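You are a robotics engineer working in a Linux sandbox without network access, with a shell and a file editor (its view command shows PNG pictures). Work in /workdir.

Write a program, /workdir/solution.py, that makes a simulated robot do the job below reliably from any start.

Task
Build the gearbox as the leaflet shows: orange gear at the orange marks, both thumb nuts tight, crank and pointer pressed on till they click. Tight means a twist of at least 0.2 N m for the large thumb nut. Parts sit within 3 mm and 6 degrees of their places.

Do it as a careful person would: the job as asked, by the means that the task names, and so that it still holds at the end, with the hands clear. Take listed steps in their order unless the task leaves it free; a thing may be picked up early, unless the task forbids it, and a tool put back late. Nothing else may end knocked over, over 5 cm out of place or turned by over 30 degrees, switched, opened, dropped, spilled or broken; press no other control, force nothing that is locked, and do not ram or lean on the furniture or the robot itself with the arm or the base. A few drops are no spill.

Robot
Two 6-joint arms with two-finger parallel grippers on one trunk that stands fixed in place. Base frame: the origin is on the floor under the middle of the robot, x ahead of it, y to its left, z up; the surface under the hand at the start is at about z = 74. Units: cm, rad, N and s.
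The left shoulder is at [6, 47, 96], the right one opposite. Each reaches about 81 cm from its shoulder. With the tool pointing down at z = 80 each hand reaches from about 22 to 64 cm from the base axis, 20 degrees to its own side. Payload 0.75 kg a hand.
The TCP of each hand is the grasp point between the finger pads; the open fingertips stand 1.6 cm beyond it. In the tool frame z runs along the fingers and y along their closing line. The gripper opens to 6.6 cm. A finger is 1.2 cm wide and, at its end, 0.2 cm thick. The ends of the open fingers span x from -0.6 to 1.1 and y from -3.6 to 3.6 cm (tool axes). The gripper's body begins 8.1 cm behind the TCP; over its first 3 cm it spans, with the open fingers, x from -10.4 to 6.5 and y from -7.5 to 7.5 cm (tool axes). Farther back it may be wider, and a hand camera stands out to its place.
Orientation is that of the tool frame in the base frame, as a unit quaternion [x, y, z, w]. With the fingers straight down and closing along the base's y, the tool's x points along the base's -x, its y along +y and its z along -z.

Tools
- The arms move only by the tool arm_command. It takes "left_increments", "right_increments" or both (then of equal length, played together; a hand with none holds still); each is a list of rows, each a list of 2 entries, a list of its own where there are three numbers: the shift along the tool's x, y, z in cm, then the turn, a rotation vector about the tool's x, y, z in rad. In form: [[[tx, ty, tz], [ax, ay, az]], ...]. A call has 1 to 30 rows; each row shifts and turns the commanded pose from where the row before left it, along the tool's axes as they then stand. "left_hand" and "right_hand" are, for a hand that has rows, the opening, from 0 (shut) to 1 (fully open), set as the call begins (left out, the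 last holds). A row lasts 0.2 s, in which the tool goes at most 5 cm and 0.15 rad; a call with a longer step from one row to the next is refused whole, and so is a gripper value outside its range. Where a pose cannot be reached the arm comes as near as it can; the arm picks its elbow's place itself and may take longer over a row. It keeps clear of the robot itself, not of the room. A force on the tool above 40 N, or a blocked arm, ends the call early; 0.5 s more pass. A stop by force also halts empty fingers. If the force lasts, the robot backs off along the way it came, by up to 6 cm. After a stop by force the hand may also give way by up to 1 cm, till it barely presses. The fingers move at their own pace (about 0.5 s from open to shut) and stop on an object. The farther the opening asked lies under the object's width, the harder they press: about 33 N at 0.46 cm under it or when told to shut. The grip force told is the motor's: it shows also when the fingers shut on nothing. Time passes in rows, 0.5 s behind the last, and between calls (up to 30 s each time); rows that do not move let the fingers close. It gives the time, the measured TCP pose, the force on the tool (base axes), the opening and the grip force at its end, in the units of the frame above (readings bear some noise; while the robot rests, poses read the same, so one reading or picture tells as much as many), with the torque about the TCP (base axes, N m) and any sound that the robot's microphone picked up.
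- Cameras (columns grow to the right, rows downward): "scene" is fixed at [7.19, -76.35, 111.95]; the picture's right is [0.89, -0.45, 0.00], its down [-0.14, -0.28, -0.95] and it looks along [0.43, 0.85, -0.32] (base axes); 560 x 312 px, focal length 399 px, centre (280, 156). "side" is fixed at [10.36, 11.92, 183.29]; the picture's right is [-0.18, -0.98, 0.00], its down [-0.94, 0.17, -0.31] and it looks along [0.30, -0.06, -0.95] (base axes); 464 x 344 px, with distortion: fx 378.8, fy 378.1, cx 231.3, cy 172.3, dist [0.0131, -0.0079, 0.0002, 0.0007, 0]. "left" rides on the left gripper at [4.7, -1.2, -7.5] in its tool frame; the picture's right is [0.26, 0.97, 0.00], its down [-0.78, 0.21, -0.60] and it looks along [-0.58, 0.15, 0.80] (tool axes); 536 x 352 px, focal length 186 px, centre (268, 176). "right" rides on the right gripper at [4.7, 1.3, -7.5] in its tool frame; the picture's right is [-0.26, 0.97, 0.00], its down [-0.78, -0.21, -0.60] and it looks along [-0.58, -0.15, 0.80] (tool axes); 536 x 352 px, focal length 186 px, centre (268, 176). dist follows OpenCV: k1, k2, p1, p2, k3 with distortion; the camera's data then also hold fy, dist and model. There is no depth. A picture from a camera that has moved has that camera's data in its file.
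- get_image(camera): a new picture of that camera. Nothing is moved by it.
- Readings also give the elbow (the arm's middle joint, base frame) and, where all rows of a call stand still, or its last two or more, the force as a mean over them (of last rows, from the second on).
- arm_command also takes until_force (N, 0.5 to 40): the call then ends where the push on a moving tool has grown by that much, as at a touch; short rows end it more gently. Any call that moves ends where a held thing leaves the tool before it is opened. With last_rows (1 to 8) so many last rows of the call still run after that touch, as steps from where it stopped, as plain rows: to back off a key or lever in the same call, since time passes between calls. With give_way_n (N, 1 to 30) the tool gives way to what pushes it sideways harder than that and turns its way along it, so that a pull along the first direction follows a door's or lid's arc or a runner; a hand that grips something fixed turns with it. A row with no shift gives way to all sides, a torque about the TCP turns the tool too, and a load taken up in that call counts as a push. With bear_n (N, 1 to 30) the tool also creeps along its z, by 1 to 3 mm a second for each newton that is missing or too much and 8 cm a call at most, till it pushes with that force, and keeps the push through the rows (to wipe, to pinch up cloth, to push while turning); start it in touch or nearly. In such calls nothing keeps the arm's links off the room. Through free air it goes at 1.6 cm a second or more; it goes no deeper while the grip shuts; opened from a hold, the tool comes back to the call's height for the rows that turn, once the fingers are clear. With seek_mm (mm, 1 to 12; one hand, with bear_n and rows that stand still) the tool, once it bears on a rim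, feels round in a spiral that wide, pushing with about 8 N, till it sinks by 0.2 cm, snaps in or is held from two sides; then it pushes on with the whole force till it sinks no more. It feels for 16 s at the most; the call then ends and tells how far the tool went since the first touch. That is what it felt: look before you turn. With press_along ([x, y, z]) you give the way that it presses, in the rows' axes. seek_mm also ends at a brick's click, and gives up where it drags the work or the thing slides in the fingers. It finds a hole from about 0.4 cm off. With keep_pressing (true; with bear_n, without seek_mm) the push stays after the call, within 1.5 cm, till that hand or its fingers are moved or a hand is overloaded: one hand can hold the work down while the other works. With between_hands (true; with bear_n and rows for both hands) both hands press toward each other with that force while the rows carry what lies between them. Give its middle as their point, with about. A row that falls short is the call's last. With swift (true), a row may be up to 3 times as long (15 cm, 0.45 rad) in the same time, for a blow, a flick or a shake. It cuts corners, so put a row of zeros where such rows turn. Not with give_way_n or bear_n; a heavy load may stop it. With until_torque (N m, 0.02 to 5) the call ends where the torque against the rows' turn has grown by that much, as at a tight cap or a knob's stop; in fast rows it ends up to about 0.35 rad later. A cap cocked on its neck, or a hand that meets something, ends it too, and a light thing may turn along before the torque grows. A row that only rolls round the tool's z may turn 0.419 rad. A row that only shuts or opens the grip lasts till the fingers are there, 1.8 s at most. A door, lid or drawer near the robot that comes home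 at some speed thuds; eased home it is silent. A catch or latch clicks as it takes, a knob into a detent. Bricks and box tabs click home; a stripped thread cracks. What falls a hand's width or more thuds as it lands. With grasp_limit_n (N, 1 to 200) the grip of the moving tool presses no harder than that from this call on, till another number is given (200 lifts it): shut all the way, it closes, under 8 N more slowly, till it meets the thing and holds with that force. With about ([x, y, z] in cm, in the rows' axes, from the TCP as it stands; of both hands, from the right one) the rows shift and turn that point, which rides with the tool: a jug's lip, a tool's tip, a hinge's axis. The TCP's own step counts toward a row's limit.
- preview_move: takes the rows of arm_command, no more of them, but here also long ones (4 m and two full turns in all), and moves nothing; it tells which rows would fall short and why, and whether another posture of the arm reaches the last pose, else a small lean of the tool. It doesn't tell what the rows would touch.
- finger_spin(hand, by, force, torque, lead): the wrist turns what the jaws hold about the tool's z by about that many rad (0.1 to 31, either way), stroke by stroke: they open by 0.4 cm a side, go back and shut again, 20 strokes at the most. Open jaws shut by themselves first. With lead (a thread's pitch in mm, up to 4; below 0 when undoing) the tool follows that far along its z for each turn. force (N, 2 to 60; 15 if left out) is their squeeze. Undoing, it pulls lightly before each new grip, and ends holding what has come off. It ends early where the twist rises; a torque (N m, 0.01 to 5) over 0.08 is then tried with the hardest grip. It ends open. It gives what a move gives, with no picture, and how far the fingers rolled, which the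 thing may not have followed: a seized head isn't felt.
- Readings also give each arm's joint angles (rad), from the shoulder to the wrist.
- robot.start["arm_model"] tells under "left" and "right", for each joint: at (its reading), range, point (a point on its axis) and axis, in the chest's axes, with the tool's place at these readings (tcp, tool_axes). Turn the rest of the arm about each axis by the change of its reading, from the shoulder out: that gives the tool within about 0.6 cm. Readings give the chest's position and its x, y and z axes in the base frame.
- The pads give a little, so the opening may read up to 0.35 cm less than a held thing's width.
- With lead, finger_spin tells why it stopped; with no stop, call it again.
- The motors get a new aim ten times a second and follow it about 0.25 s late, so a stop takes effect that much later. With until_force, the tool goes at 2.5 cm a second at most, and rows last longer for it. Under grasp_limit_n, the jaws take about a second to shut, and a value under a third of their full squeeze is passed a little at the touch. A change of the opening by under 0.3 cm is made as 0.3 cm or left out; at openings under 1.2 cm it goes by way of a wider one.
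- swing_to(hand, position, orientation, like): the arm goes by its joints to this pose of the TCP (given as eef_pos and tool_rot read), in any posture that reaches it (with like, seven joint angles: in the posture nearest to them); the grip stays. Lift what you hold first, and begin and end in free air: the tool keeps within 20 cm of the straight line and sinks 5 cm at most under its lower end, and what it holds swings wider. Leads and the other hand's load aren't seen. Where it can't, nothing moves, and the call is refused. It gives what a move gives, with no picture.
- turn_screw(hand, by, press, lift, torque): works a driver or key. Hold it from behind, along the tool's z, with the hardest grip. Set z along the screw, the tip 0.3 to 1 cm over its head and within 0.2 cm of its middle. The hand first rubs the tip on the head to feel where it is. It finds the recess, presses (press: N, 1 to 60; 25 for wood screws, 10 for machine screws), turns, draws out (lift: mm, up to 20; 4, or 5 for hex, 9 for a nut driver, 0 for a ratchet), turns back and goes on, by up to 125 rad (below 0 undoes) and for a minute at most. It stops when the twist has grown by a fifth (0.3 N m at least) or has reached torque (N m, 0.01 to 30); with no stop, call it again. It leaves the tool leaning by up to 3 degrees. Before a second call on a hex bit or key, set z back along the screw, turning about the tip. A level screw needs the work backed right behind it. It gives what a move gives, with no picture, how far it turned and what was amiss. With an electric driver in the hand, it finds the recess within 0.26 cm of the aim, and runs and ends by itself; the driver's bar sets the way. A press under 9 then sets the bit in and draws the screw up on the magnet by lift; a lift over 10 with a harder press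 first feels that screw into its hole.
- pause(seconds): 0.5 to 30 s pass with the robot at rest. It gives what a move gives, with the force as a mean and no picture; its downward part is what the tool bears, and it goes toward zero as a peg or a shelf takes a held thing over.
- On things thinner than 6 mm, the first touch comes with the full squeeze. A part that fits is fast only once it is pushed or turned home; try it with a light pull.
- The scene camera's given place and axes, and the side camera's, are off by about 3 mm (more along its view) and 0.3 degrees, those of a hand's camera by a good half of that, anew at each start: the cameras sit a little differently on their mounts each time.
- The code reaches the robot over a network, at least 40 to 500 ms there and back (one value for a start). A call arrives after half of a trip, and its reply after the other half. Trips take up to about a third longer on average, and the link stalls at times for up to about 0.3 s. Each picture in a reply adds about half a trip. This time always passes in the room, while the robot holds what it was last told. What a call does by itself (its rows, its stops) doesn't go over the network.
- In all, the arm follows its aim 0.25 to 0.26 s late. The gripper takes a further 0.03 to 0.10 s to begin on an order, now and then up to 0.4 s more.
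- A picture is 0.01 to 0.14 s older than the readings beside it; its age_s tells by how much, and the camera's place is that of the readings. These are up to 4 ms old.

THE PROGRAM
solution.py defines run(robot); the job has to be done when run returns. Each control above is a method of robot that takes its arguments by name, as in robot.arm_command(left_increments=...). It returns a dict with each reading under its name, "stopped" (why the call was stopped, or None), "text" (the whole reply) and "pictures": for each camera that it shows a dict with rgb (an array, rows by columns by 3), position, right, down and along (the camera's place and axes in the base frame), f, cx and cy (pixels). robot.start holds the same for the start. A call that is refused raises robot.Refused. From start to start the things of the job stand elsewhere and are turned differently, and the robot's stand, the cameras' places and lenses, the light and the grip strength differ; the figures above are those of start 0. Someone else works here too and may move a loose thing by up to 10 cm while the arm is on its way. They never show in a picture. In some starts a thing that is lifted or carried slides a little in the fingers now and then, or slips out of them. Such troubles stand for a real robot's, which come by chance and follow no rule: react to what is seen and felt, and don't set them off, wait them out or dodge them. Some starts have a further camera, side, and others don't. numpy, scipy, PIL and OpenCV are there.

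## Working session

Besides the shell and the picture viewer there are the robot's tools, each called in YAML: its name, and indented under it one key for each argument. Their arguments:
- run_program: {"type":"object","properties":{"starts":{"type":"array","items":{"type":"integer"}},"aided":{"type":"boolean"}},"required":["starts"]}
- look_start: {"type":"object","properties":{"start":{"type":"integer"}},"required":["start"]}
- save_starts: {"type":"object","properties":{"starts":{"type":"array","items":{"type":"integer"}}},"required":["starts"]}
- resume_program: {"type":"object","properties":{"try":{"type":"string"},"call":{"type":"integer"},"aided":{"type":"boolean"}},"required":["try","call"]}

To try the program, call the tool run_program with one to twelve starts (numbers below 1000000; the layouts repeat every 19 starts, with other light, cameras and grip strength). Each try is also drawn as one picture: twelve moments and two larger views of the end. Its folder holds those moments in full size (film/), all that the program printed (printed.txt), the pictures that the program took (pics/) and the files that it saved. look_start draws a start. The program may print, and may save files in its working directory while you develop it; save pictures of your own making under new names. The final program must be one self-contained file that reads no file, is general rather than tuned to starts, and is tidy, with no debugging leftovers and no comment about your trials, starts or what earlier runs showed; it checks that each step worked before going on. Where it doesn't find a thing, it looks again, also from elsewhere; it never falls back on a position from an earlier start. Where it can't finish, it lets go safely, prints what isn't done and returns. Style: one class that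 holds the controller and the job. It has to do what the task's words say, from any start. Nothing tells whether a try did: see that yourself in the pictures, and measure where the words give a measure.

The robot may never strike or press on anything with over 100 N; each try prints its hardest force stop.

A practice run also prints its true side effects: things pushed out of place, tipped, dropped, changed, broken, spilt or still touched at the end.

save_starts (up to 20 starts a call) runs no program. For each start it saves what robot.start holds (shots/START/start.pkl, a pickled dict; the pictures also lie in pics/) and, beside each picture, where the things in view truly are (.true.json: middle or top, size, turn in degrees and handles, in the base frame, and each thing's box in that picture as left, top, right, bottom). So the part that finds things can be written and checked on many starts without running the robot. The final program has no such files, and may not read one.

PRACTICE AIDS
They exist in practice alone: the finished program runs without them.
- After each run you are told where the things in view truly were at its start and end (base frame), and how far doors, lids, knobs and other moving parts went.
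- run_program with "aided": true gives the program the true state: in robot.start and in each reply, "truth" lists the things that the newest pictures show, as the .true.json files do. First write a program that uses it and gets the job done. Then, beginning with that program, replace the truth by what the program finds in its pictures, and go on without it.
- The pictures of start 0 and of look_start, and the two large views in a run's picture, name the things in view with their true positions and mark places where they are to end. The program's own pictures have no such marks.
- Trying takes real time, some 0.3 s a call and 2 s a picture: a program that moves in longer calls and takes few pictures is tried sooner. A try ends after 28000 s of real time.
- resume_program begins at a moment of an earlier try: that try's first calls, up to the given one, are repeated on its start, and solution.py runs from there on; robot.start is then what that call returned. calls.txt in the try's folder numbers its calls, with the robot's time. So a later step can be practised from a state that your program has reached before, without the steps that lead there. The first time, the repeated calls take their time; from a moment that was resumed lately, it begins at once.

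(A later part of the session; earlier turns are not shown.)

run_program:
  starts: [212,213,214,215,216,217,218,219,220,221,222,223]

```text
start 212: the program ran to its end; ended at 2177 s after 1326 calls; force stops 0; side effects: none; picture: runs/051_start212/film.png
truly, at the start (base frame, cm): gearbox base middle [48.7, 4.9, 79.0], turned -109.0 degrees; orange gear shaft middle [37.9, 38.6, 78.6], turned 120.0 degrees; blue gear shaft middle [62.2, 35.9, 77.8], turned -36.0 degrees; yellow gear shaft middle [33.1, 26.2, 77.8], turned -35.0 degrees; green gear shaft middle [54.3, 54.9, 78.6], turned 179.0 degrees; red-sealed bearing middle [50.0, -13.5, 75.3], turned -90.0 degrees; red-sealed bearing middle [50.0, -18.5, 75.3], turned -90.0 degrees; red-sealed bearing middle [50.0, -23.5, 75.3], turned -90.0 degrees; red-sealed bearing middle [49.9, -28.5, 75.3], turned -90.0 degrees; red-sealed bearing middle [43.8, -13.5, 75.3], turned -90.0 degrees; red-sealed bearing middle [43.8, -18.5, 75.3], turned -90.0 degrees; red-sealed bearing middle [43.8, -23.5, 75.3], turned -90.0 degrees; red-sealed bearing middle [43.7, -28.5, 75.3], turned -90.0 degrees; bearing bridge middle [56.3, -23.6, 75.8], turned -90.0 degrees; pillar sleeve middle [46.3, 42.6, 76.9], turned 174.0 degrees; pillar sleeve middle [50.5, 43.1, 76.9], turned 75.0 degrees
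truly, at the end (base frame, cm): gearbox base middle [48.5, 5.0, 79.0], turned -110.0 degrees; orange gear shaft middle [50.5, 10.6, 79.7], turned 103.0 degrees; blue gear shaft middle [49.1, 6.8, 78.8], turned -75.0 degrees; yellow gear shaft middle [47.8, 3.1, 78.8], turned -10.0 degrees; green gear shaft middle [46.5, -0.7, 79.7], turned 122.0 degrees; red-sealed bearing middle [50.5, 10.6, 76.0], turned 45.0 degrees; red-sealed bearing middle [47.8, 3.1, 76.0], turned -39.0 degrees; red-sealed bearing middle [50.5, 10.6, 82.0], turned -31.0 degrees; red-sealed bearing middle [47.8, 3.1, 82.0], turned -99.0 degrees; red-sealed bearing middle [49.2, 6.8, 76.0], turned -35.0 degrees; red-sealed bearing middle [46.5, -0.7, 76.0], turned -88.0 degrees; red-sealed bearing middle [49.1, 6.9, 82.0], turned -51.0 degrees; red-sealed bearing middle [46.5, -0.7, 82.0], turned -111.0 degrees; bearing bridge middle [48.4, 5.0, 81.6], turned -110.0 degrees; pillar sleeve middle [45.1, -4.7, 78.6], turned -160.0 degrees; pillar sleeve middle [51.9, 14.6, 78.6], turned 12.0 degrees
The gearbox is built.

start 213: the program ran to its end; ended at 2871 s after 1310 calls; force stops 0; side effects: none; picture: runs/051_start213/film.png
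truly, at the start (base frame, cm): gearbox base middle [45.6, 6.7, 79.0], turned -89.0 degrees; orange gear shaft middle [54.7, 8.9, 78.6], turned 99.0 degrees; blue gear shaft middle [33.3, 10.1, 77.8], turned -148.0 degrees; yellow gear shaft middle [57.3, 40.8, 78.2], turned 178.0 degrees; green gear shaft middle [41.1, 56.2, 78.6], turned -128.0 degrees; red-sealed bearing middle [47.0, -12.6, 75.3], turned -94.0 degrees; red-sealed bearing middle [46.6, -17.6, 75.3], turned -94.0 degrees; red-sealed bearing middle [46.2, -22.5, 75.3], turned -94.0 degrees; red-sealed bearing middle [45.9, -27.5, 75.3], turned -94.0 degrees; red-sealed bearing middle [40.8, -12.1, 75.3], turned -94.0 degrees; red-sealed bearing middle [40.4, -17.1, 75.3], turned -94.0 degrees; red-sealed bearing middle [40.1, -22.1, 75.3], turned -94.0 degrees; red-sealed bearing middle [39.7, -27.1, 75.3], turned -94.0 degrees; bearing bridge middle [52.5, -23.0, 75.8], turned -94.0 degrees; pillar sleeve middle [28.5, 28.8, 76.5], turned 40.0 degrees; pillar sleeve middle [61.4, 33.6, 76.5], turned 51.0 degrees
truly, at the end (base frame, cm): gearbox base middle [45.7, 6.7, 79.0], turned -88.0 degrees; orange gear shaft middle [45.5, 12.7, 79.6], turned 96.0 degrees; blue gear shaft middle [45.6, 8.7, 78.8], turned -141.0 degrees; yellow gear shaft middle [45.7, 4.7, 78.8], turned 147.0 degrees; green gear shaft middle [45.8, 0.7, 79.6], turned -178.0 degrees; red-sealed bearing middle [45.6, 8.7, 76.0], turned -67.0 degrees; red-sealed bearing middle [45.7, 4.8, 76.0], turned -156.0 degrees; red-sealed bearing middle [45.6, 8.7, 82.0], turned 102.0 degrees; red-sealed bearing middle [45.8, 0.7, 82.0], turned -96.0 degrees; red-sealed bearing middle [45.5, 12.7, 76.0], turned 67.0 degrees; red-sealed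 bearing middle [45.8, 0.7, 76.0], turned -85.0 degrees; red-sealed bearing middle [45.5, 12.7, 82.0], turned -28.0 degrees; red-sealed bearing middle [45.7, 4.7, 82.0], turned 160.0 degrees; bearing bridge middle [45.6, 6.7, 81.6], turned -89.0 degrees; pillar sleeve middle [45.4, 16.9, 78.6], turned 147.0 degrees; pillar sleeve middle [45.9, -3.5, 78.6], turned 10.0 degrees
Setback: the bearing slipped out of the fingers; trying again.
Setback: the bearing is not where it was; trying again.
Setback: the thumb nut is not where it was; trying again.
The gearbox is built.

start 214: the program ran to its end; ended at 2222 s after 1175 calls; force stops 0; side effects: none; picture: runs/051_start214/film.png
truly, at the start (base frame, cm): gearbox base middle [46.2, 1.4, 79.0], turned -91.0 degrees; orange gear shaft middle [56.0, 33.6, 79.0], turned 0.0 degrees; blue gear shaft middle [35.6, 18.0, 77.8], turned 173.0 degrees; yellow gear shaft middle [36.1, 9.6, 77.8], turned 166.0 degrees; green gear shaft middle [36.1, 37.8, 78.6], turned -24.0 degrees; red-sealed bearing middle [50.6, -18.5, 75.3], turned -93.0 degrees; red-sealed bearing middle [50.3, -23.5, 75.3], turned -93.0 degrees; red-sealed bearing middle [50.0, -28.5, 75.3], turned -93.0 degrees; red-sealed bearing middle [49.7, -33.5, 75.3], turned -93.0 degrees; red-sealed bearing middle [44.4, -18.2, 75.3], turned -93.0 degrees; red-sealed bearing middle [44.1, -23.2, 75.3], turned -93.0 degrees; red-sealed bearing middle [43.8, -28.1, 75.3], turned -93.0 degrees; red-sealed bearing middle [43.5, -33.1, 75.3], turned -93.0 degrees; bearing bridge middle [56.3, -28.9, 75.8], turned -93.0 degrees; pillar sleeve middle [64.0, 31.5, 76.5], turned -28.0 degrees; pillar sleeve middle [34.8, -6.4, 76.5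], turned 58.0 degrees
truly, at the end (base frame, cm): gearbox base middle [45.9, 1.3, 79.0], turned -91.0 degrees; orange gear shaft middle [46.1, 7.2, 79.7], turned 22.0 degrees; blue gear shaft middle [46.0, 3.2, 78.8], turned 153.0 degrees; yellow gear shaft middle [45.9, -0.8, 78.8], turned 142.0 degrees; green gear shaft middle [45.8, -4.8, 79.7], turned 16.0 degrees; red-sealed bearing middle [46.0, 3.3, 76.0], turned -111.0 degrees; red-sealed bearing middle [45.8, -4.8, 76.0], turned 178.0 degrees; red-sealed bearing middle [46.0, 3.2, 82.0], turned -135.0 degrees; red-sealed bearing middle [45.8, -4.8, 82.1], turned -51.0 degrees; red-sealed bearing middle [46.1, 7.2, 76.0], turned -27.0 degrees; red-sealed bearing middle [45.9, -0.8, 76.0], turned -86.0 degrees; red-sealed bearing middle [46.1, 7.2, 82.0], turned -130.0 degrees; red-sealed bearing middle [45.9, -0.8, 82.0], turned -2.0 degrees; bearing bridge middle [45.9, 1.2, 81.6], turned -91.0 degrees; pillar sleeve middle [45.7, -8.9, 78.6], turned -103.0 degrees; pillar sleeve middle [46.1, 11.5, 78.6], turned 69.0 degrees
Setback: the bearing slipped out of the fingers; trying again.
Setback: the sleeve slipped out of the fingers; trying again.
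Setback: the pointer is not where it was; trying again.
The gearbox is built.

start 215: the program ran to its end; ended at 2514 s after 1364 calls; force stops 0; side effects: none; picture: runs/051_start215/film.png
truly, at the start (base frame, cm): gearbox base middle [53.3, 15.2, 79.0], turned -88.0 degrees; orange gear shaft middle [60.3, 54.3, 79.0], turned 146.0 degrees; blue gear shaft middle [61.0, 39.0, 78.2], turned 172.0 degrees; yellow gear shaft middle [41.3, 61.4, 77.8], turned 2.0 degrees; green gear shaft middle [42.1, 26.5, 78.6], turned 54.0 degrees; red-sealed bearing middle [55.0, -3.2, 75.3], turned -89.0 degrees; red-sealed bearing middle [55.1, -8.2, 75.3], turned -89.0 degrees; red-sealed bearing middle [55.2, -13.2, 75.3], turned -89.0 degrees; red-sealed bearing middle [55.3, -18.2, 75.3], turned -89.0 degrees; red-sealed bearing middle [48.8, -3.3, 75.3], turned -89.0 degrees; red-sealed bearing middle [48.9, -8.3, 75.3], turned -89.0 degrees; red-sealed bearing middle [49.0, -13.3, 75.3], turned -89.0 degrees; red-sealed bearing middle [49.1, -18.3, 75.3], turned -89.0 degrees; bearing bridge middle [61.5, -13.1, 75.8], turned -89.0 degrees; pillar sleeve middle [33.5, 31.3, 76.5], turned -36.0 degrees; pillar sleeve middle [53.1, 65.2, 76.5], turned -28.0 degrees
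truly, at the end (base frame, cm): gearbox base middle [52.1, 15.3, 79.0], turned -95.0 degrees; orange gear shaft middle [52.6, 21.3, 79.7], turned 116.0 degrees; blue gear shaft middle [52.3, 17.3, 78.8], turned 151.0 degrees; yellow gear shaft middle [52.0, 13.4, 78.9], turned -75.0 degrees; green gear shaft middle [51.6, 9.4, 79.6], turned 42.0 degrees; red-sealed bearing middle [52.7, 21.3, 76.0], turned 49.0 degrees; red-sealed bearing middle [52.0, 13.3, 76.0], turned -29.0 degrees; red-sealed bearing middle [51.6, 9.4, 76.0], turned -89.0 degrees; red-sealed bearing middle [51.9, 13.3, 82.0], turned -6.0 degrees; red-sealed bearing middle [52.3, 17.3, 76.0], turned -71.0 degrees; red-sealed bearing middle [52.6, 21.3, 82.0], turned -72.0 degrees; red-sealed bearing middle [52.2, 17.3, 82.0], turned -18.0 degrees; red-sealed bearing middle [51.6, 9.4, 82.0], turned -2.0 degrees; bearing bridge middle [52.1, 15.3, 81.6], turned -95.0 degrees; pillar sleeve middle [53.0, 25.5, 78.6], turned -40.0 degrees; pillar sleeve middle [51.3, 5.2, 78.6], turned -63.0 degrees
Setback: the sleeve did not go down its stud; trying again.
The gearbox is built.

start 216: the program ran to its end; ended at 2055 s after 1253 calls; force stops 1, the hardest at 45 N; side effects: none; picture: runs/051_start216/film.png
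truly, at the start (base frame, cm): gearbox base middle [50.3, 0.3, 79.0], turned -68.0 degrees; orange gear shaft middle [67.2, 41.7, 78.6], turned -104.0 degrees; blue gear shaft middle [32.6, 1.4, 77.8], turned 67.0 degrees; yellow gear shaft middle [56.4, 22.1, 78.2], turned 27.0 degrees; green gear shaft middle [31.3, 31.1, 78.6], turned -41.0 degrees; red-sealed bearing middle [48.5, -18.6, 75.3], turned -87.0 degrees; red-sealed bearing middle [48.8, -23.5, 75.3], turned -87.0 degrees; red-sealed bearing middle [49.1, -28.5, 75.3], turned -87.0 degrees; red-sealed bearing middle [49.4, -33.5, 75.3], turned -87.0 degrees; red-sealed bearing middle [42.3, -18.9, 75.3], turned -87.0 degrees; red-sealed bearing middle [42.6, -23.9, 75.3], turned -87.0 degrees; red-sealed bearing middle [42.9, -28.9, 75.3], turned -87.0 degrees; red-sealed bearing middle [43.2, -33.9, 75.3], turned -87.0 degrees; bearing bridge middle [55.4, -28.2, 75.8], turned -87.0 degrees; pillar sleeve middle [66.8, 24.2, 76.5], turned -118.0 degrees; pillar sleeve middle [37.3, 8.8, 76.5], turned -8.0 degrees
truly, at the end (base frame, cm): gearbox base middle [49.9, -0.2, 79.0], turned -68.0 degrees; orange gear shaft middle [47.6, 5.4, 79.7], turned -154.0 degrees; blue gear shaft middle [49.1, 1.7, 78.9], turned 151.0 degrees; yellow gear shaft middle [50.6, -2.0, 78.8], turned 29.0 degrees; green gear shaft middle [52.1, -5.7, 79.7], turned 3.0 degrees; red-sealed bearing middle [47.6, 5.4, 76.0], turned -19.0 degrees; red-sealed bearing middle [50.6, -2.0, 76.0], turned -121.0 degrees; red-sealed bearing middle [47.6, 5.4, 82.0], turned 15.0 degrees; red-sealed bearing middle [50.6, -2.0, 82.0], turned -111.0 degrees; red-sealed bearing middle [49.1, 1.7, 76.0], turned -43.0 degrees; red-sealed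 bearing middle [52.2, -5.7, 76.0], turned 165.0 degrees; red-sealed bearing middle [49.1, 1.7, 82.1], turned -19.0 degrees; red-sealed bearing middle [52.1, -5.7, 82.0], turned -33.0 degrees; bearing bridge middle [49.9, -0.2, 81.6], turned -68.0 degrees; pillar sleeve middle [53.7, -9.6, 78.6], turned -158.0 degrees; pillar sleeve middle [46.1, 9.3, 78.6], turned 5.0 degrees
Setback: the blue gear is not where it was; trying again.
Setback: the green gear slipped out of the fingers; trying again.
The gearbox is built.

start 217: the program ran to its end; ended at 2208 s after 1164 calls; force stops 0; side effects: none; picture: runs/051_start217/film.png
truly, at the start (base frame, cm): gearbox base middle [49.8, -1.1, 79.0], turned -81.0 degrees; orange gear shaft middle [32.1, 22.3, 78.6], turned 34.0 degrees; blue gear shaft middle [36.8, 6.2, 77.8], turned 50.0 degrees; yellow gear shaft middle [64.9, 35.6, 77.8], turned 116.0 degrees; green gear shaft middle [57.5, 23.1, 79.0], turned 108.0 degrees; red-sealed bearing middle [50.3, -18.4, 75.3], turned -89.0 degrees; red-sealed bearing middle [50.4, -23.4, 75.3], turned -89.0 degrees; red-sealed bearing middle [50.4, -28.4, 75.3], turned -89.0 degrees; red-sealed bearing middle [50.5, -33.4, 75.3], turned -89.0 degrees; red-sealed bearing middle [44.1, -18.5, 75.3], turned -89.0 degrees; red-sealed bearing middle [44.2, -23.5, 75.3], turned -89.0 degrees; red-sealed bearing middle [44.2, -28.5, 75.3], turned -89.0 degrees; red-sealed bearing middle [44.3, -33.5, 75.3], turned -89.0 degrees; bearing bridge middle [56.7, -28.3, 75.8], turned -89.0 degrees; pillar sleeve middle [40.0, 27.5, 76.9], turned 57.0 degrees; pillar sleeve middle [31.6, 37.2, 76.5], turned 85.0 degrees
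truly, at the end (base frame, cm): gearbox base middle [49.4, -1.1, 79.0], turned -79.0 degrees; orange gear shaft middle [48.3, 4.8, 79.7], turned 32.0 degrees; blue gear shaft middle [49.0, 0.8, 78.8], turned 52.0 degrees; yellow gear shaft middle [49.7, -3.1, 78.8], turned 72.0 degrees; green gear shaft middle [50.5, -7.0, 79.6], turned 115.0 degrees; red-sealed bearing middle [48.3, 4.8, 76.0], turned -40.0 degrees; red-sealed bearing middle [49.7, -3.1, 76.0], turned -85.0 degrees; red-sealed bearing middle [48.3, 4.8, 82.0], turned 3.0 degrees; red-sealed bearing middle [49.8, -3.1, 82.0], turned -69.0 degrees; red-sealed bearing middle [49.0, 0.8, 76.0], turned -42.0 degrees; red-sealed bearing middle [50.5, -7.0, 76.0], turned 154.0 degrees; red-sealed bearing middle [49.0, 0.8, 82.0], turned -133.0 degrees; red-sealed bearing middle [50.5, -7.0, 82.0], turned 17.0 degrees; bearing bridge middle [49.4, -1.1, 81.6], turned -79.0 degrees; pillar sleeve middle [47.5, 8.9, 78.6], turned 46.0 degrees; pillar sleeve middle [51.3, -11.2, 78.6], turned 64.0 degrees
The gearbox is built.

start 218: the program ran to its end; ended at 1800 s after 1012 calls; force stops 0; side effects: none; picture: runs/051_start218/film.png
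truly, at the start (base frame, cm): gearbox base middle [45.4, -6.2, 79.0], turned -87.0 degrees; orange gear shaft middle [55.5, 16.7, 79.0], turned -62.0 degrees; blue gear shaft middle [34.4, -2.0, 77.8], turned 96.0 degrees; yellow gear shaft middle [33.2, 23.2, 77.8], turned -67.0 degrees; green gear shaft middle [42.8, 40.7, 78.6], turned -139.0 degrees; red-sealed bearing middle [49.6, -23.3, 75.3], turned -92.0 degrees; red-sealed bearing middle [49.4, -28.3, 75.3], turned -92.0 degrees; red-sealed bearing middle [49.3, -33.2, 75.3], turned -92.0 degrees; red-sealed bearing middle [49.2, -38.2, 75.3], turned -92.0 degrees; red-sealed bearing middle [43.4, -23.1, 75.3], turned -92.0 degrees; red-sealed bearing middle [43.2, -28.1, 75.3], turned -92.0 degrees; red-sealed bearing middle [43.1, -33.1, 75.3], turned -92.0 degrees; red-sealed bearing middle [43.0, -38.1, 75.3], turned -92.0 degrees; bearing bridge middle [55.6, -33.4, 75.8], turned -92.0 degrees; pillar sleeve middle [51.2, 28.1, 76.9], turned -70.0 degrees; pillar sleeve middle [51.6, 42.2, 76.5], turned -120.0 degrees
truly, at the end (base frame, cm): gearbox base middle [45.2, -6.2, 79.0], turned -87.0 degrees; orange gear shaft middle [44.8, -0.2, 79.7], turned -86.0 degrees; blue gear shaft middle [45.1, -4.2, 78.8], turned 78.0 degrees; yellow gear shaft middle [45.3, -8.2, 78.9], turned -16.0 degrees; green gear shaft middle [45.6, -12.1, 79.7], turned -87.0 degrees; red-sealed bearing middle [45.1, -4.2, 76.0], turned -147.0 degrees; red-sealed bearing middle [45.6, -12.2, 76.0], turned 174.0 degrees; red-sealed bearing middle [45.1, -4.2, 82.0], turned -109.0 degrees; red-sealed bearing middle [45.5, -12.1, 82.0], turned -45.0 degrees; red-sealed bearing middle [44.8, -0.2, 76.0], turned -68.0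 degrees; red-sealed bearing middle [45.3, -8.2, 76.0], turned -124.0 degrees; red-sealed bearing middle [44.8, -0.2, 82.0], turned -2.0 degrees; red-sealed bearing middle [45.3, -8.1, 82.0], turned -86.0 degrees; bearing bridge middle [45.2, -6.2, 81.6], turned -87.0 degrees; pillar sleeve middle [44.6, 4.0, 78.6], turned -94.0 degrees; pillar sleeve middle [45.8, -16.4, 78.6], turned -150.0 degrees
The gearbox is built.

start 219: the program ran to its end; ended at 2155 s after 1261 calls; force stops 0; side effects: none; picture: runs/051_start219/film.png
truly, at the start (base frame, cm): gearbox base middle [44.8, 14.1, 79.0], turned -83.0 degrees; orange gear shaft middle [60.9, 50.9, 78.6], turned 21.0 degrees; blue gear shaft middle [69.3, 46.1, 77.8], turned -61.0 degrees; yellow gear shaft middle [34.6, 46.7, 77.8], turned -68.0 degrees; green gear shaft middle [32.2, 56.6, 78.6], turned 143.0 degrees; red-sealed bearing middle [48.8, -3.4, 75.3], turned -87.0 degrees; red-sealed bearing middle [49.0, -8.3, 75.3], turned -87.0 degrees; red-sealed bearing middle [49.2, -13.3, 75.3], turned -87.0 degrees; red-sealed bearing middle [49.5, -18.3, 75.3], turned -87.0 degrees; red-sealed bearing middle [42.6, -3.6, 75.3], turned -87.0 degrees; red-sealed bearing middle [42.8, -8.6, 75.3], turned -87.0 degrees; red-sealed bearing middle [43.1, -13.6, 75.3], turned -87.0 degrees; red-sealed bearing middle [43.3, -18.6, 75.3], turned -87.0 degrees; bearing bridge middle [55.5, -13.0, 75.8], turned -87.0 degrees; pillar sleeve middle [33.5, 19.3, 76.5], turned -11.0 degrees; pillar sleeve middle [54.0, 15.2, 76.5], turned 14.0 degrees
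truly, at the end (base frame, cm): gearbox base middle [44.5, 13.8, 79.0], turned -81.0 degrees; orange gear shaft middle [43.6, 19.8, 79.7], turned -3.0 degrees; blue gear shaft middle [44.2, 15.8, 78.8], turned -118.0 degrees; yellow gear shaft middle [44.7, 11.9, 78.8], turned -96.0 degrees; green gear shaft middle [45.3, 7.9, 79.6], turned 72.0 degrees; red-sealed bearing middle [44.2, 15.8, 76.0], turned -3.0 degrees; red-sealed bearing middle [45.3, 7.9, 76.0], turned -79.0 degrees; red-sealed bearing middle [44.2, 15.8, 82.0], turned 9.0 degrees; red-sealed bearing middle [45.3, 7.9, 82.0], turned -104.0 degrees; red-sealed bearing middle [43.5, 19.7, 76.0], turned 15.0 degrees; red-sealed bearing middle [44.8, 11.9, 76.0], turned -48.0 degrees; red-sealed bearing middle [43.5, 19.8, 82.0], turned -24.0 degrees; red-sealed bearing middle [44.8, 11.9, 82.0], turned -110.0 degrees; bearing bridge middle [44.4, 13.8, 81.6], turned -81.0 degrees; pillar sleeve middle [42.9, 23.9, 78.6], turned -44.0 degrees; pillar sleeve middle [46.0, 3.7, 78.6], turned -3.0 degrees
Setback: the bearing is not where it was; trying again.
The gearbox is built.

start 220: the program ran to its end; ended at 2743 s after 1432 calls; force stops 0; side effects: none; picture: runs/051_start220/film.png
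truly, at the start (base frame, cm): gearbox base middle [53.9, 9.4, 79.0], turned -105.0 degrees; orange gear shaft middle [55.9, 55.4, 78.6], turned 139.0 degrees; blue gear shaft middle [58.4, 31.7, 78.2], turned 176.0 degrees; yellow gear shaft middle [44.2, 58.9, 77.8], turned 17.0 degrees; green gear shaft middle [39.1, 29.0, 78.6], turned 130.0 degrees; red-sealed bearing middle [54.0, -8.5, 75.3], turned -90.0 degrees; red-sealed bearing middle [54.0, -13.5, 75.3], turned -90.0 degrees; red-sealed bearing middle [54.0, -18.5, 75.3], turned -90.0 degrees; red-sealed bearing middle [54.0, -23.5, 75.3], turned -90.0 degrees; red-sealed bearing middle [47.8, -8.5, 75.3], turned -90.0 degrees; red-sealed bearing middle [47.8, -13.5, 75.3], turned -90.0 degrees; red-sealed bearing middle [47.8, -18.5, 75.3], turned -90.0 degrees; red-sealed bearing middle [47.8, -23.5, 75.3], turned -90.0 degrees; bearing bridge middle [60.3, -18.5, 75.8], turned -90.0 degrees; pillar sleeve middle [40.1, 20.5, 76.5], turned 83.0 degrees; pillar sleeve middle [41.5, 7.4, 76.5], turned -7.0 degrees
truly, at the end (base frame, cm): gearbox base middle [53.2, 9.6, 79.0], turned -108.0 degrees; orange gear shaft middle [55.0, 15.4, 79.6], turned 46.0 degrees; blue gear shaft middle [53.8, 11.6, 78.8], turned 167.0 degrees; yellow gear shaft middle [52.6, 7.8, 78.8], turned -54.0 degrees; green gear shaft middle [51.4, 3.9, 79.7], turned 147.0 degrees; red-sealed bearing middle [55.0, 15.3, 76.0], turned 22.0 degrees; red-sealed bearing middle [52.6, 7.7, 76.0], turned 13.0 degrees; red-sealed bearing middle [55.0, 15.4, 82.0], turned -40.0 degrees; red-sealed bearing middle [52.6, 7.8, 82.0], turned -10.0 degrees; red-sealed bearing middle [53.8, 11.5, 76.0], turned -42.0 degrees; red-sealed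 bearing middle [51.4, 3.9, 76.0], turned -113.0 degrees; red-sealed bearing middle [53.8, 11.6, 82.0], turned -23.0 degrees; red-sealed bearing middle [51.4, 4.0, 82.0], turned -164.0 degrees; bearing bridge middle [53.2, 9.7, 81.6], turned -108.0 degrees; pillar sleeve middle [56.3, 19.4, 78.6], turned 82.0 degrees; pillar sleeve middle [50.1, -0.1, 78.6], turned -25.0 degrees
Setback: the bearing is not where it was; trying again.
The gearbox is built.

start 221: the program ran to its end; ended at 2846 s after 1602 calls; force stops 1, the hardest at 42 N; side effects: none; picture: runs/051_start221/film.png
truly, at the start (base frame, cm): gearbox base middle [52.0, 5.0, 79.0], turned -90.0 degrees; orange gear shaft middle [68.6, 33.4, 78.6], turned 12.0 degrees; blue gear shaft middle [62.3, 14.6, 77.8], turned 53.0 degrees; yellow gear shaft middle [54.9, 27.2, 78.2], turned 92.0 degrees; green gear shaft middle [36.5, 25.6, 78.6], turned -31.0 degrees; red-sealed bearing middle [55.3, -13.8, 75.3], turned -93.0 degrees; red-sealed bearing middle [55.1, -18.8, 75.3], turned -93.0 degrees; red-sealed bearing middle [54.8, -23.8, 75.3], turned -93.0 degrees; red-sealed bearing middle [54.5, -28.8, 75.3], turned -93.0 degrees; red-sealed bearing middle [49.2, -13.5, 75.3], turned -93.0 degrees; red-sealed bearing middle [48.9, -18.5, 75.3], turned -93.0 degrees; red-sealed bearing middle [48.6, -23.5, 75.3], turned -93.0 degrees; red-sealed bearing middle [48.3, -28.5, 75.3], turned -93.0 degrees; bearing bridge middle [61.1, -24.2, 75.8], turned -93.0 degrees; pillar sleeve middle [36.0, 10.3, 76.5], turned -104.0 degrees; pillar sleeve middle [50.9, 53.1, 76.5], turned -132.0 degrees
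truly, at the end (base frame, cm): gearbox base middle [52.0, 5.0, 79.0], turned -89.0 degrees; orange gear shaft middle [51.9, 11.0, 79.6], turned -55.0 degrees; blue gear shaft middle [51.9, 7.0, 78.8], turned 41.0 degrees; yellow gear shaft middle [52.0, 3.0, 78.9], turned 82.0 degrees; green gear shaft middle [52.0, -1.0, 79.7], turned -86.0 degrees; red-sealed bearing middle [51.9, 11.0, 76.0], turned -17.0 degrees; red-sealed bearing middle [52.1, -1.0, 76.0], turned -42.0 degrees; red-sealed bearing middle [51.9, 7.0, 82.0], turned -21.0 degrees; red-sealed bearing middle [52.1, -1.0, 82.0], turned -28.0 degrees; red-sealed bearing middle [51.9, 7.0, 76.0], turned -36.0 degrees; red-sealed bearing middle [52.0, 3.0, 76.0], turned -21.0 degrees; red-sealed bearing middle [51.9, 11.0, 82.0], turned -21.0 degrees; red-sealed bearing middle [52.0, 3.0, 82.0], turned -145.0 degrees; bearing bridge middle [51.9, 5.0, 81.6], turned -89.0 degrees; pillar sleeve middle [51.8, 15.2, 78.6], turned -100.0 degrees; pillar sleeve middle [52.1, -5.2, 78.6], turned 157.0 degrees
Setback: the thumb nut is not where it was; trying again.
The gearbox is built.

start 222: the program ran to its end; ended at 2168 s after 1254 calls; force stops 0; side effects: none; picture: runs/051_start222/film.png
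truly, at the start (base frame, cm): gearbox base middle [43.8, -5.6, 79.0], turned -83.0 degrees; orange gear shaft middle [49.9, 27.5, 79.0], turned 162.0 degrees; blue gear shaft middle [27.9, 31.0, 77.8], turned 91.0 degrees; yellow gear shaft middle [48.7, 42.0, 77.8], turned 123.0 degrees; green gear shaft middle [32.2, 42.4, 78.6], turned 154.0 degrees; red-sealed bearing middle [46.4, -24.5, 75.3], turned -100.0 degrees; red-sealed bearing middle [45.5, -29.5, 75.3], turned -100.0 degrees; red-sealed bearing middle [44.6, -34.4, 75.3], turned -100.0 degrees; red-sealed bearing middle [43.7, -39.3, 75.3], turned -100.0 degrees; red-sealed bearing middle [40.3, -23.4, 75.3], turned -100.0 degrees; red-sealed bearing middle [39.4, -28.4, 75.3], turned -100.0 degrees; red-sealed bearing middle [38.5, -33.3, 75.3], turned -100.0 degrees; red-sealed bearing middle [37.6, -38.2, 75.3], turned -100.0 degrees; bearing bridge middle [50.8, -35.5, 75.8], turned -100.0 degrees; pillar sleeve middle [22.3, 22.2, 76.5], turned 88.0 degrees; pillar sleeve middle [30.1, 20.1, 76.5], turned -60.0 degrees
truly, at the end (base frame, cm): gearbox base middle [43.7, -5.7, 79.0], turned -83.0 degrees; orange gear shaft middle [43.0, 0.3, 79.7], turned 148.0 degrees; blue gear shaft middle [43.5, -3.7, 78.9], turned 122.0 degrees; yellow gear shaft middle [44.0, -7.6, 78.8], turned 36.0 degrees; green gear shaft middle [44.5, -11.6, 79.7], turned 28.0 degrees; red-sealed bearing middle [43.5, -3.7, 76.1], turned -144.0 degrees; red-sealed bearing middle [44.5, -11.6, 76.0], turned 161.0 degrees; red-sealed bearing middle [43.5, -3.6, 82.0], turned -109.0 degrees; red-sealed bearing middle [44.5, -11.6, 82.0], turned -108.0 degrees; red-sealed bearing middle [43.0, 0.3, 76.0], turned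 -18.0 degrees; red-sealed bearing middle [44.0, -7.6, 76.0], turned -142.0 degrees; red-sealed bearing middle [43.0, 0.3, 82.0], turned -75.0 degrees; red-sealed bearing middle [44.0, -7.6, 82.0], turned -47.0 degrees; bearing bridge middle [43.7, -5.6, 81.6], turned -83.0 degrees; pillar sleeve middle [45.0, -15.8, 78.6], turned -162.0 degrees; pillar sleeve middle [42.4, 4.5, 78.6], turned -52.0 degrees
Setback: the bearing slipped out of the fingers; trying again.
Setback: the crank is not where it was; trying again.
The gearbox is built.

start 223: the program ran to its end; ended at 1788 s after 1091 calls; force stops 0; side effects: none; picture: runs/051_start223/film.png
truly, at the start (base frame, cm): gearbox base middle [44.6, 3.6, 79.0], turned -87.0 degrees; orange gear shaft middle [41.7, 23.2, 79.0], turned 36.0 degrees; blue gear shaft middle [52.5, 32.5, 78.2], turned 34.0 degrees; yellow gear shaft middle [28.6, 35.2, 77.8], turned -146.0 degrees; green gear shaft middle [44.9, 51.3, 78.6], turned -15.0 degrees; red-sealed bearing middle [45.4, -14.2, 75.3], turned -90.0 degrees; red-sealed bearing middle [45.4, -19.2, 75.3], turned -90.0 degrees; red-sealed bearing middle [45.4, -24.2, 75.3], turned -90.0 degrees; red-sealed bearing middle [45.4, -29.2, 75.3], turned -90.0 degrees; red-sealed bearing middle [39.2, -14.2, 75.3], turned -90.0 degrees; red-sealed bearing middle [39.2, -19.2, 75.3], turned -90.0 degrees; red-sealed bearing middle [39.2, -24.2, 75.3], turned -90.0 degrees; red-sealed bearing middle [39.2, -29.2, 75.3], turned -90.0 degrees; bearing bridge middle [51.7, -24.2, 75.8], turned -90.0 degrees; pillar sleeve middle [28.9, 2.5, 76.5], turned -16.0 degrees; pillar sleeve middle [57.0, 39.6, 76.5], turned 91.0 degrees
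truly, at the end (base frame, cm): gearbox base middle [44.2, 3.4, 79.0], turned -88.0 degrees; orange gear shaft middle [44.1, 9.4, 79.7], turned 24.0 degrees; blue gear shaft middle [44.2, 5.4, 78.8], turned 8.0 degrees; yellow gear shaft middle [44.3, 1.4, 78.8], turned 146.0 degrees; green gear shaft middle [44.4, -2.6, 79.7], turned -112.0 degrees; red-sealed bearing middle [44.1, 9.4, 76.0], turned -20.0 degrees; red-sealed bearing middle [44.3, 1.4, 76.0], turned -114.0 degrees; red-sealed bearing middle [44.1, 9.4, 82.0], turned -13.0 degrees; red-sealed bearing middle [44.3, 1.4, 82.0], turned -129.0 degrees; red-sealed bearing middle [44.2, 5.4, 76.0], turned -110.0 degrees; red-sealed bearing middle [44.4, -2.6, 76.0], turned 147.0 degrees; red-sealed bearing middle [44.2, 5.4, 82.0], turned -170.0 degrees; red-sealed bearing middle [44.4, -2.6, 82.0], turned -104.0 degrees; bearing bridge middle [44.2, 3.4, 81.6], turned -88.0 degrees; pillar sleeve middle [43.9, 13.6, 78.6], turned 0.0 degrees; pillar sleeve middle [44.6, -6.8, 78.6], turned 60.0 degrees
Setback: the thumb nut is not where it was; trying again.
The gearbox is built.
```

```bash
cd /workdir; cmp solution.py finals/v2.py && cmp solution.py runs/051_start212/solution.py && echo same; cat tools/ends.py; ls runs/051_start212 runs/051_start212/film; head -5 runs/051_start212/calls.txt; tail -5 runs/051_start212/calls.txt; for s in $(seq 212 223); do echo "$s: $(tr '\n' '|' < runs/051_start$s/printed.txt | cut -c1-400)"; done; cd tools; python ends.py 051
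```

```text
same
import sys,glob,os,re,cv2,numpy as np
run=sys.argv[1]; tiles=[]
for d in sorted(glob.glob(f'/workdir/runs/{run}_start*')):
    if len(sys.argv)>2 and d.split('start')[1] not in sys.argv[2:]: continue
    P=sorted(glob.glob(d+'/pics/*.png'),key=lambda f:int(os.path.basename(f).split('_')[0]))
    P=[p for p in P if 'left' in p or 'right' in p]
    a=cv2.imread(P[-1])[:240,110:430]
    f=cv2.imread(sorted(glob.glob(d+'/film/*'))[-1])
    hsv=cv2.cvtColor(f,cv2.COLOR_BGR2HSV)
    f=cv2.resize(f[165:285,270:480],(315,240*315//420),interpolation=cv2.INTER_CUBIC)
    f=cv2.copyMakeBorder(f,0,240-f.shape[0],0,5,cv2.BORDER_CONSTANT)
    t=np.hstack([a,f]); cv2.putText(t,d.split('start')[1],(325,230),0,.8,(0,255,255),2); tiles.append(t)
while len(tiles)%2: tiles.append(0*tiles[0])
cv2.imwrite('/workdir/view/a.png',np.vstack([np.hstack(tiles[i:i+2]) for i in range(0,len(tiles),2)]))
runs/051_start212:
calls.txt
film
film.png
pics
printed.txt
solution.py

runs/051_start212/film:
00_0s.png
01_56s.png
02_106s.png
03_190s.png
04_321s.png
05_498s.png
06_773s.png
07_955s.png
08_1175s.png
09_1445s.png
10_1780s.png
11_2177s.png
1 1.0 s swing_to
2 5.4 s arm_command
3 5.4 s get_image
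4 6.3 s swing_to
5 9.9 s arm_command
1322 2167.4 s arm_command
1323 2170.2 s arm_command
1324 2170.3 s get_image
1325 2175.3 s arm_command
1326 2176.7 s arm_command
212: The gearbox is built.|
213: Setback: the bearing slipped out of the fingers; trying again.|Setback: the bearing is not where it was; trying again.|Setback: the thumb nut is not where it was; trying again.|The gearbox is built.|
214: Setback: the bearing slipped out of the fingers; trying again.|Setback: the sleeve slipped out of the fingers; trying again.|Setback: the pointer is not where it was; trying again.|The gearbox is built.|
215: Setback: the sleeve did not go down its stud; trying again.|The gearbox is built.|
216: Setback: the blue gear is not where it was; trying again.|Setback: the green gear slipped out of the fingers; trying again.|The gearbox is built.|
217: The gearbox is built.|
218: The gearbox is built.|
219: Setback: the bearing is not where it was; trying again.|The gearbox is built.|
220: Setback: the bearing is not where it was; trying again.|The gearbox is built.|
221: Setback: the thumb nut is not where it was; trying again.|The gearbox is built.|
222: Setback: the bearing slipped out of the fingers; trying again.|Setback: the crank is not where it was; trying again.|The gearbox is built.|
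223: Setback: the thumb nut is not where it was; trying again.|The gearbox is built.|
```

View /workdir/view/a.png

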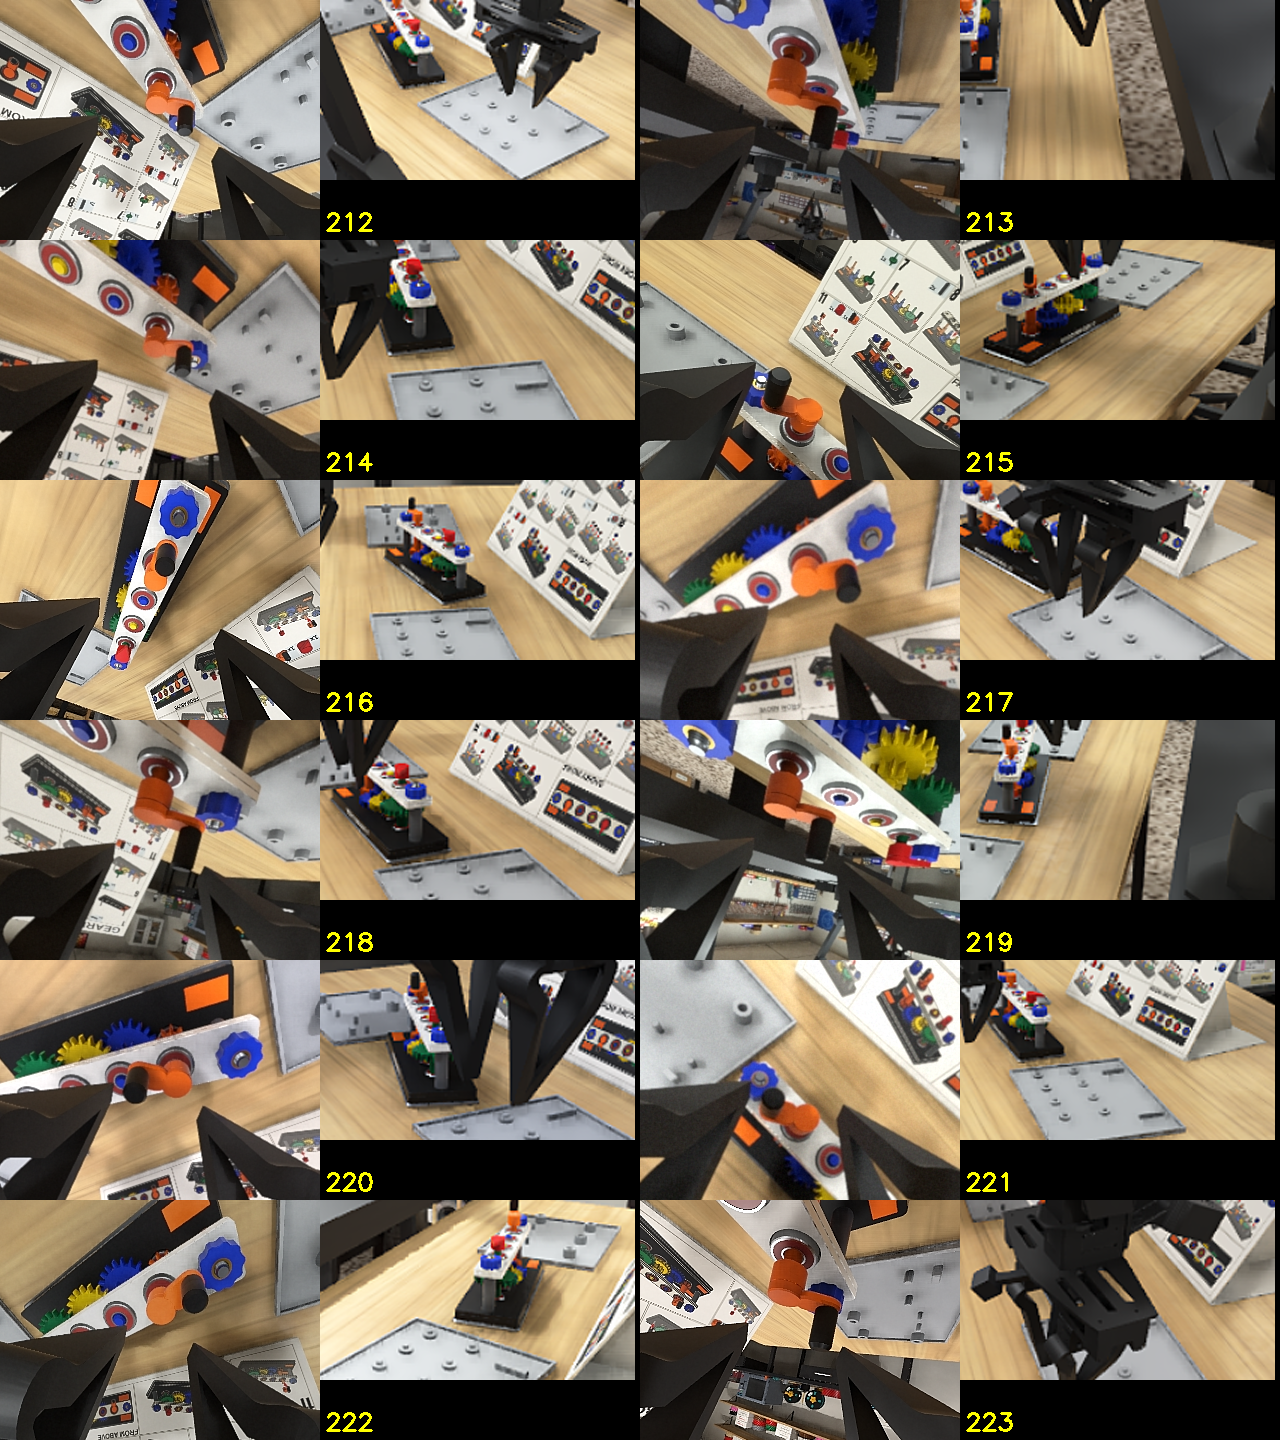

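```bash
cd /workdir; python - <<'E'
import cv2
for s in (212,213,223):
    print(cv2.imread(f'runs/051_start{s}/film.png').shape)
E
```

```text
(1000, 1280, 3)
(1000, 1280, 3)
(1000, 1280, 3)
```

View /workdir/runs/051_start223/film.png

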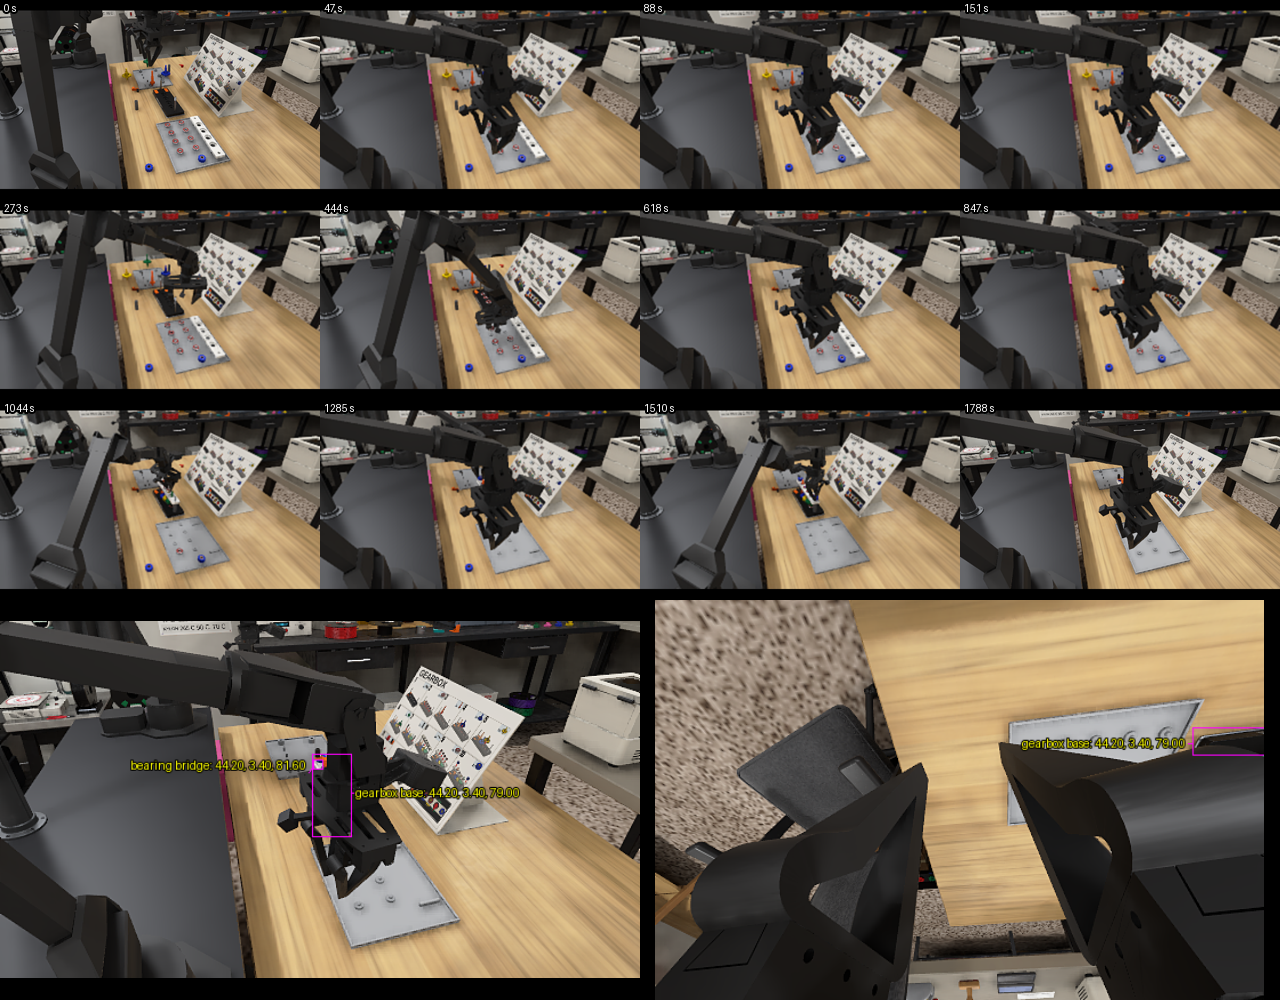

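```bash
cd /workdir; cat > tools/late.py <<'E'
import sys,glob,os,cv2,numpy as np
rows=[]
for s in sys.argv[1:]:
    P=sorted(glob.glob(f'/workdir/runs/051_start{s}/pics/*.png'),key=lambda f:int(os.path.basename(f).split('_')[0]))
    P=[p for p in P if 'left' in p or 'right' in p][-60:]
    S=[]
    for p in P:
        im=cv2.imread(p)[:250]; h,sa,v=cv2.split(cv2.cvtColor(cv2.GaussianBlur(im,(0,0),1),cv2.COLOR_BGR2HSV))
        def big(m,k=0):
            a=sorted(cv2.connectedComponentsWithStats(cv2.morphologyEx(m.astype(np.uint8),cv2.MORPH_OPEN,np.ones((5,5))))[2][1:,4],reverse=True)
            return a[k] if len(a)>k else 0
        S.append((big(((h<4)|(h>172))&(sa>175)&(v>90)),big((h>105)&(h<130)&(sa>150)&(v>60),1),big((h>32)&(h<90)&(sa>110)&(v>40))))
    S=np.array(S,float); n=len(P)
    late=[k for k in range(n-12,n)]
    a=max(late,key=lambda k:min(S[k,0],150)+min(S[k,1],150)+.01*k)
    c=[k for k in range(n-45,n-12) if S[k,0]>250 and S[k,2]>30]
    b=c[-1] if c else int(S[:,0].argmax())
    t=[]
    for k in (b,a):
        im=cv2.imread(P[k])[:250,20:520].copy(); cv2.putText(im,f'{s} #{k-n}',(5,240),0,.7,(0,255,255),2); t.append(im)
    rows.append(np.hstack(t))
cv2.imwrite(f'/workdir/view/late_{sys.argv[1]}.png',np.vstack(rows))
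E
python tools/late.py 212 213 214 215 216 217; python tools/late.py 218 219 220 221 222 223
```

```text
(no output)
```

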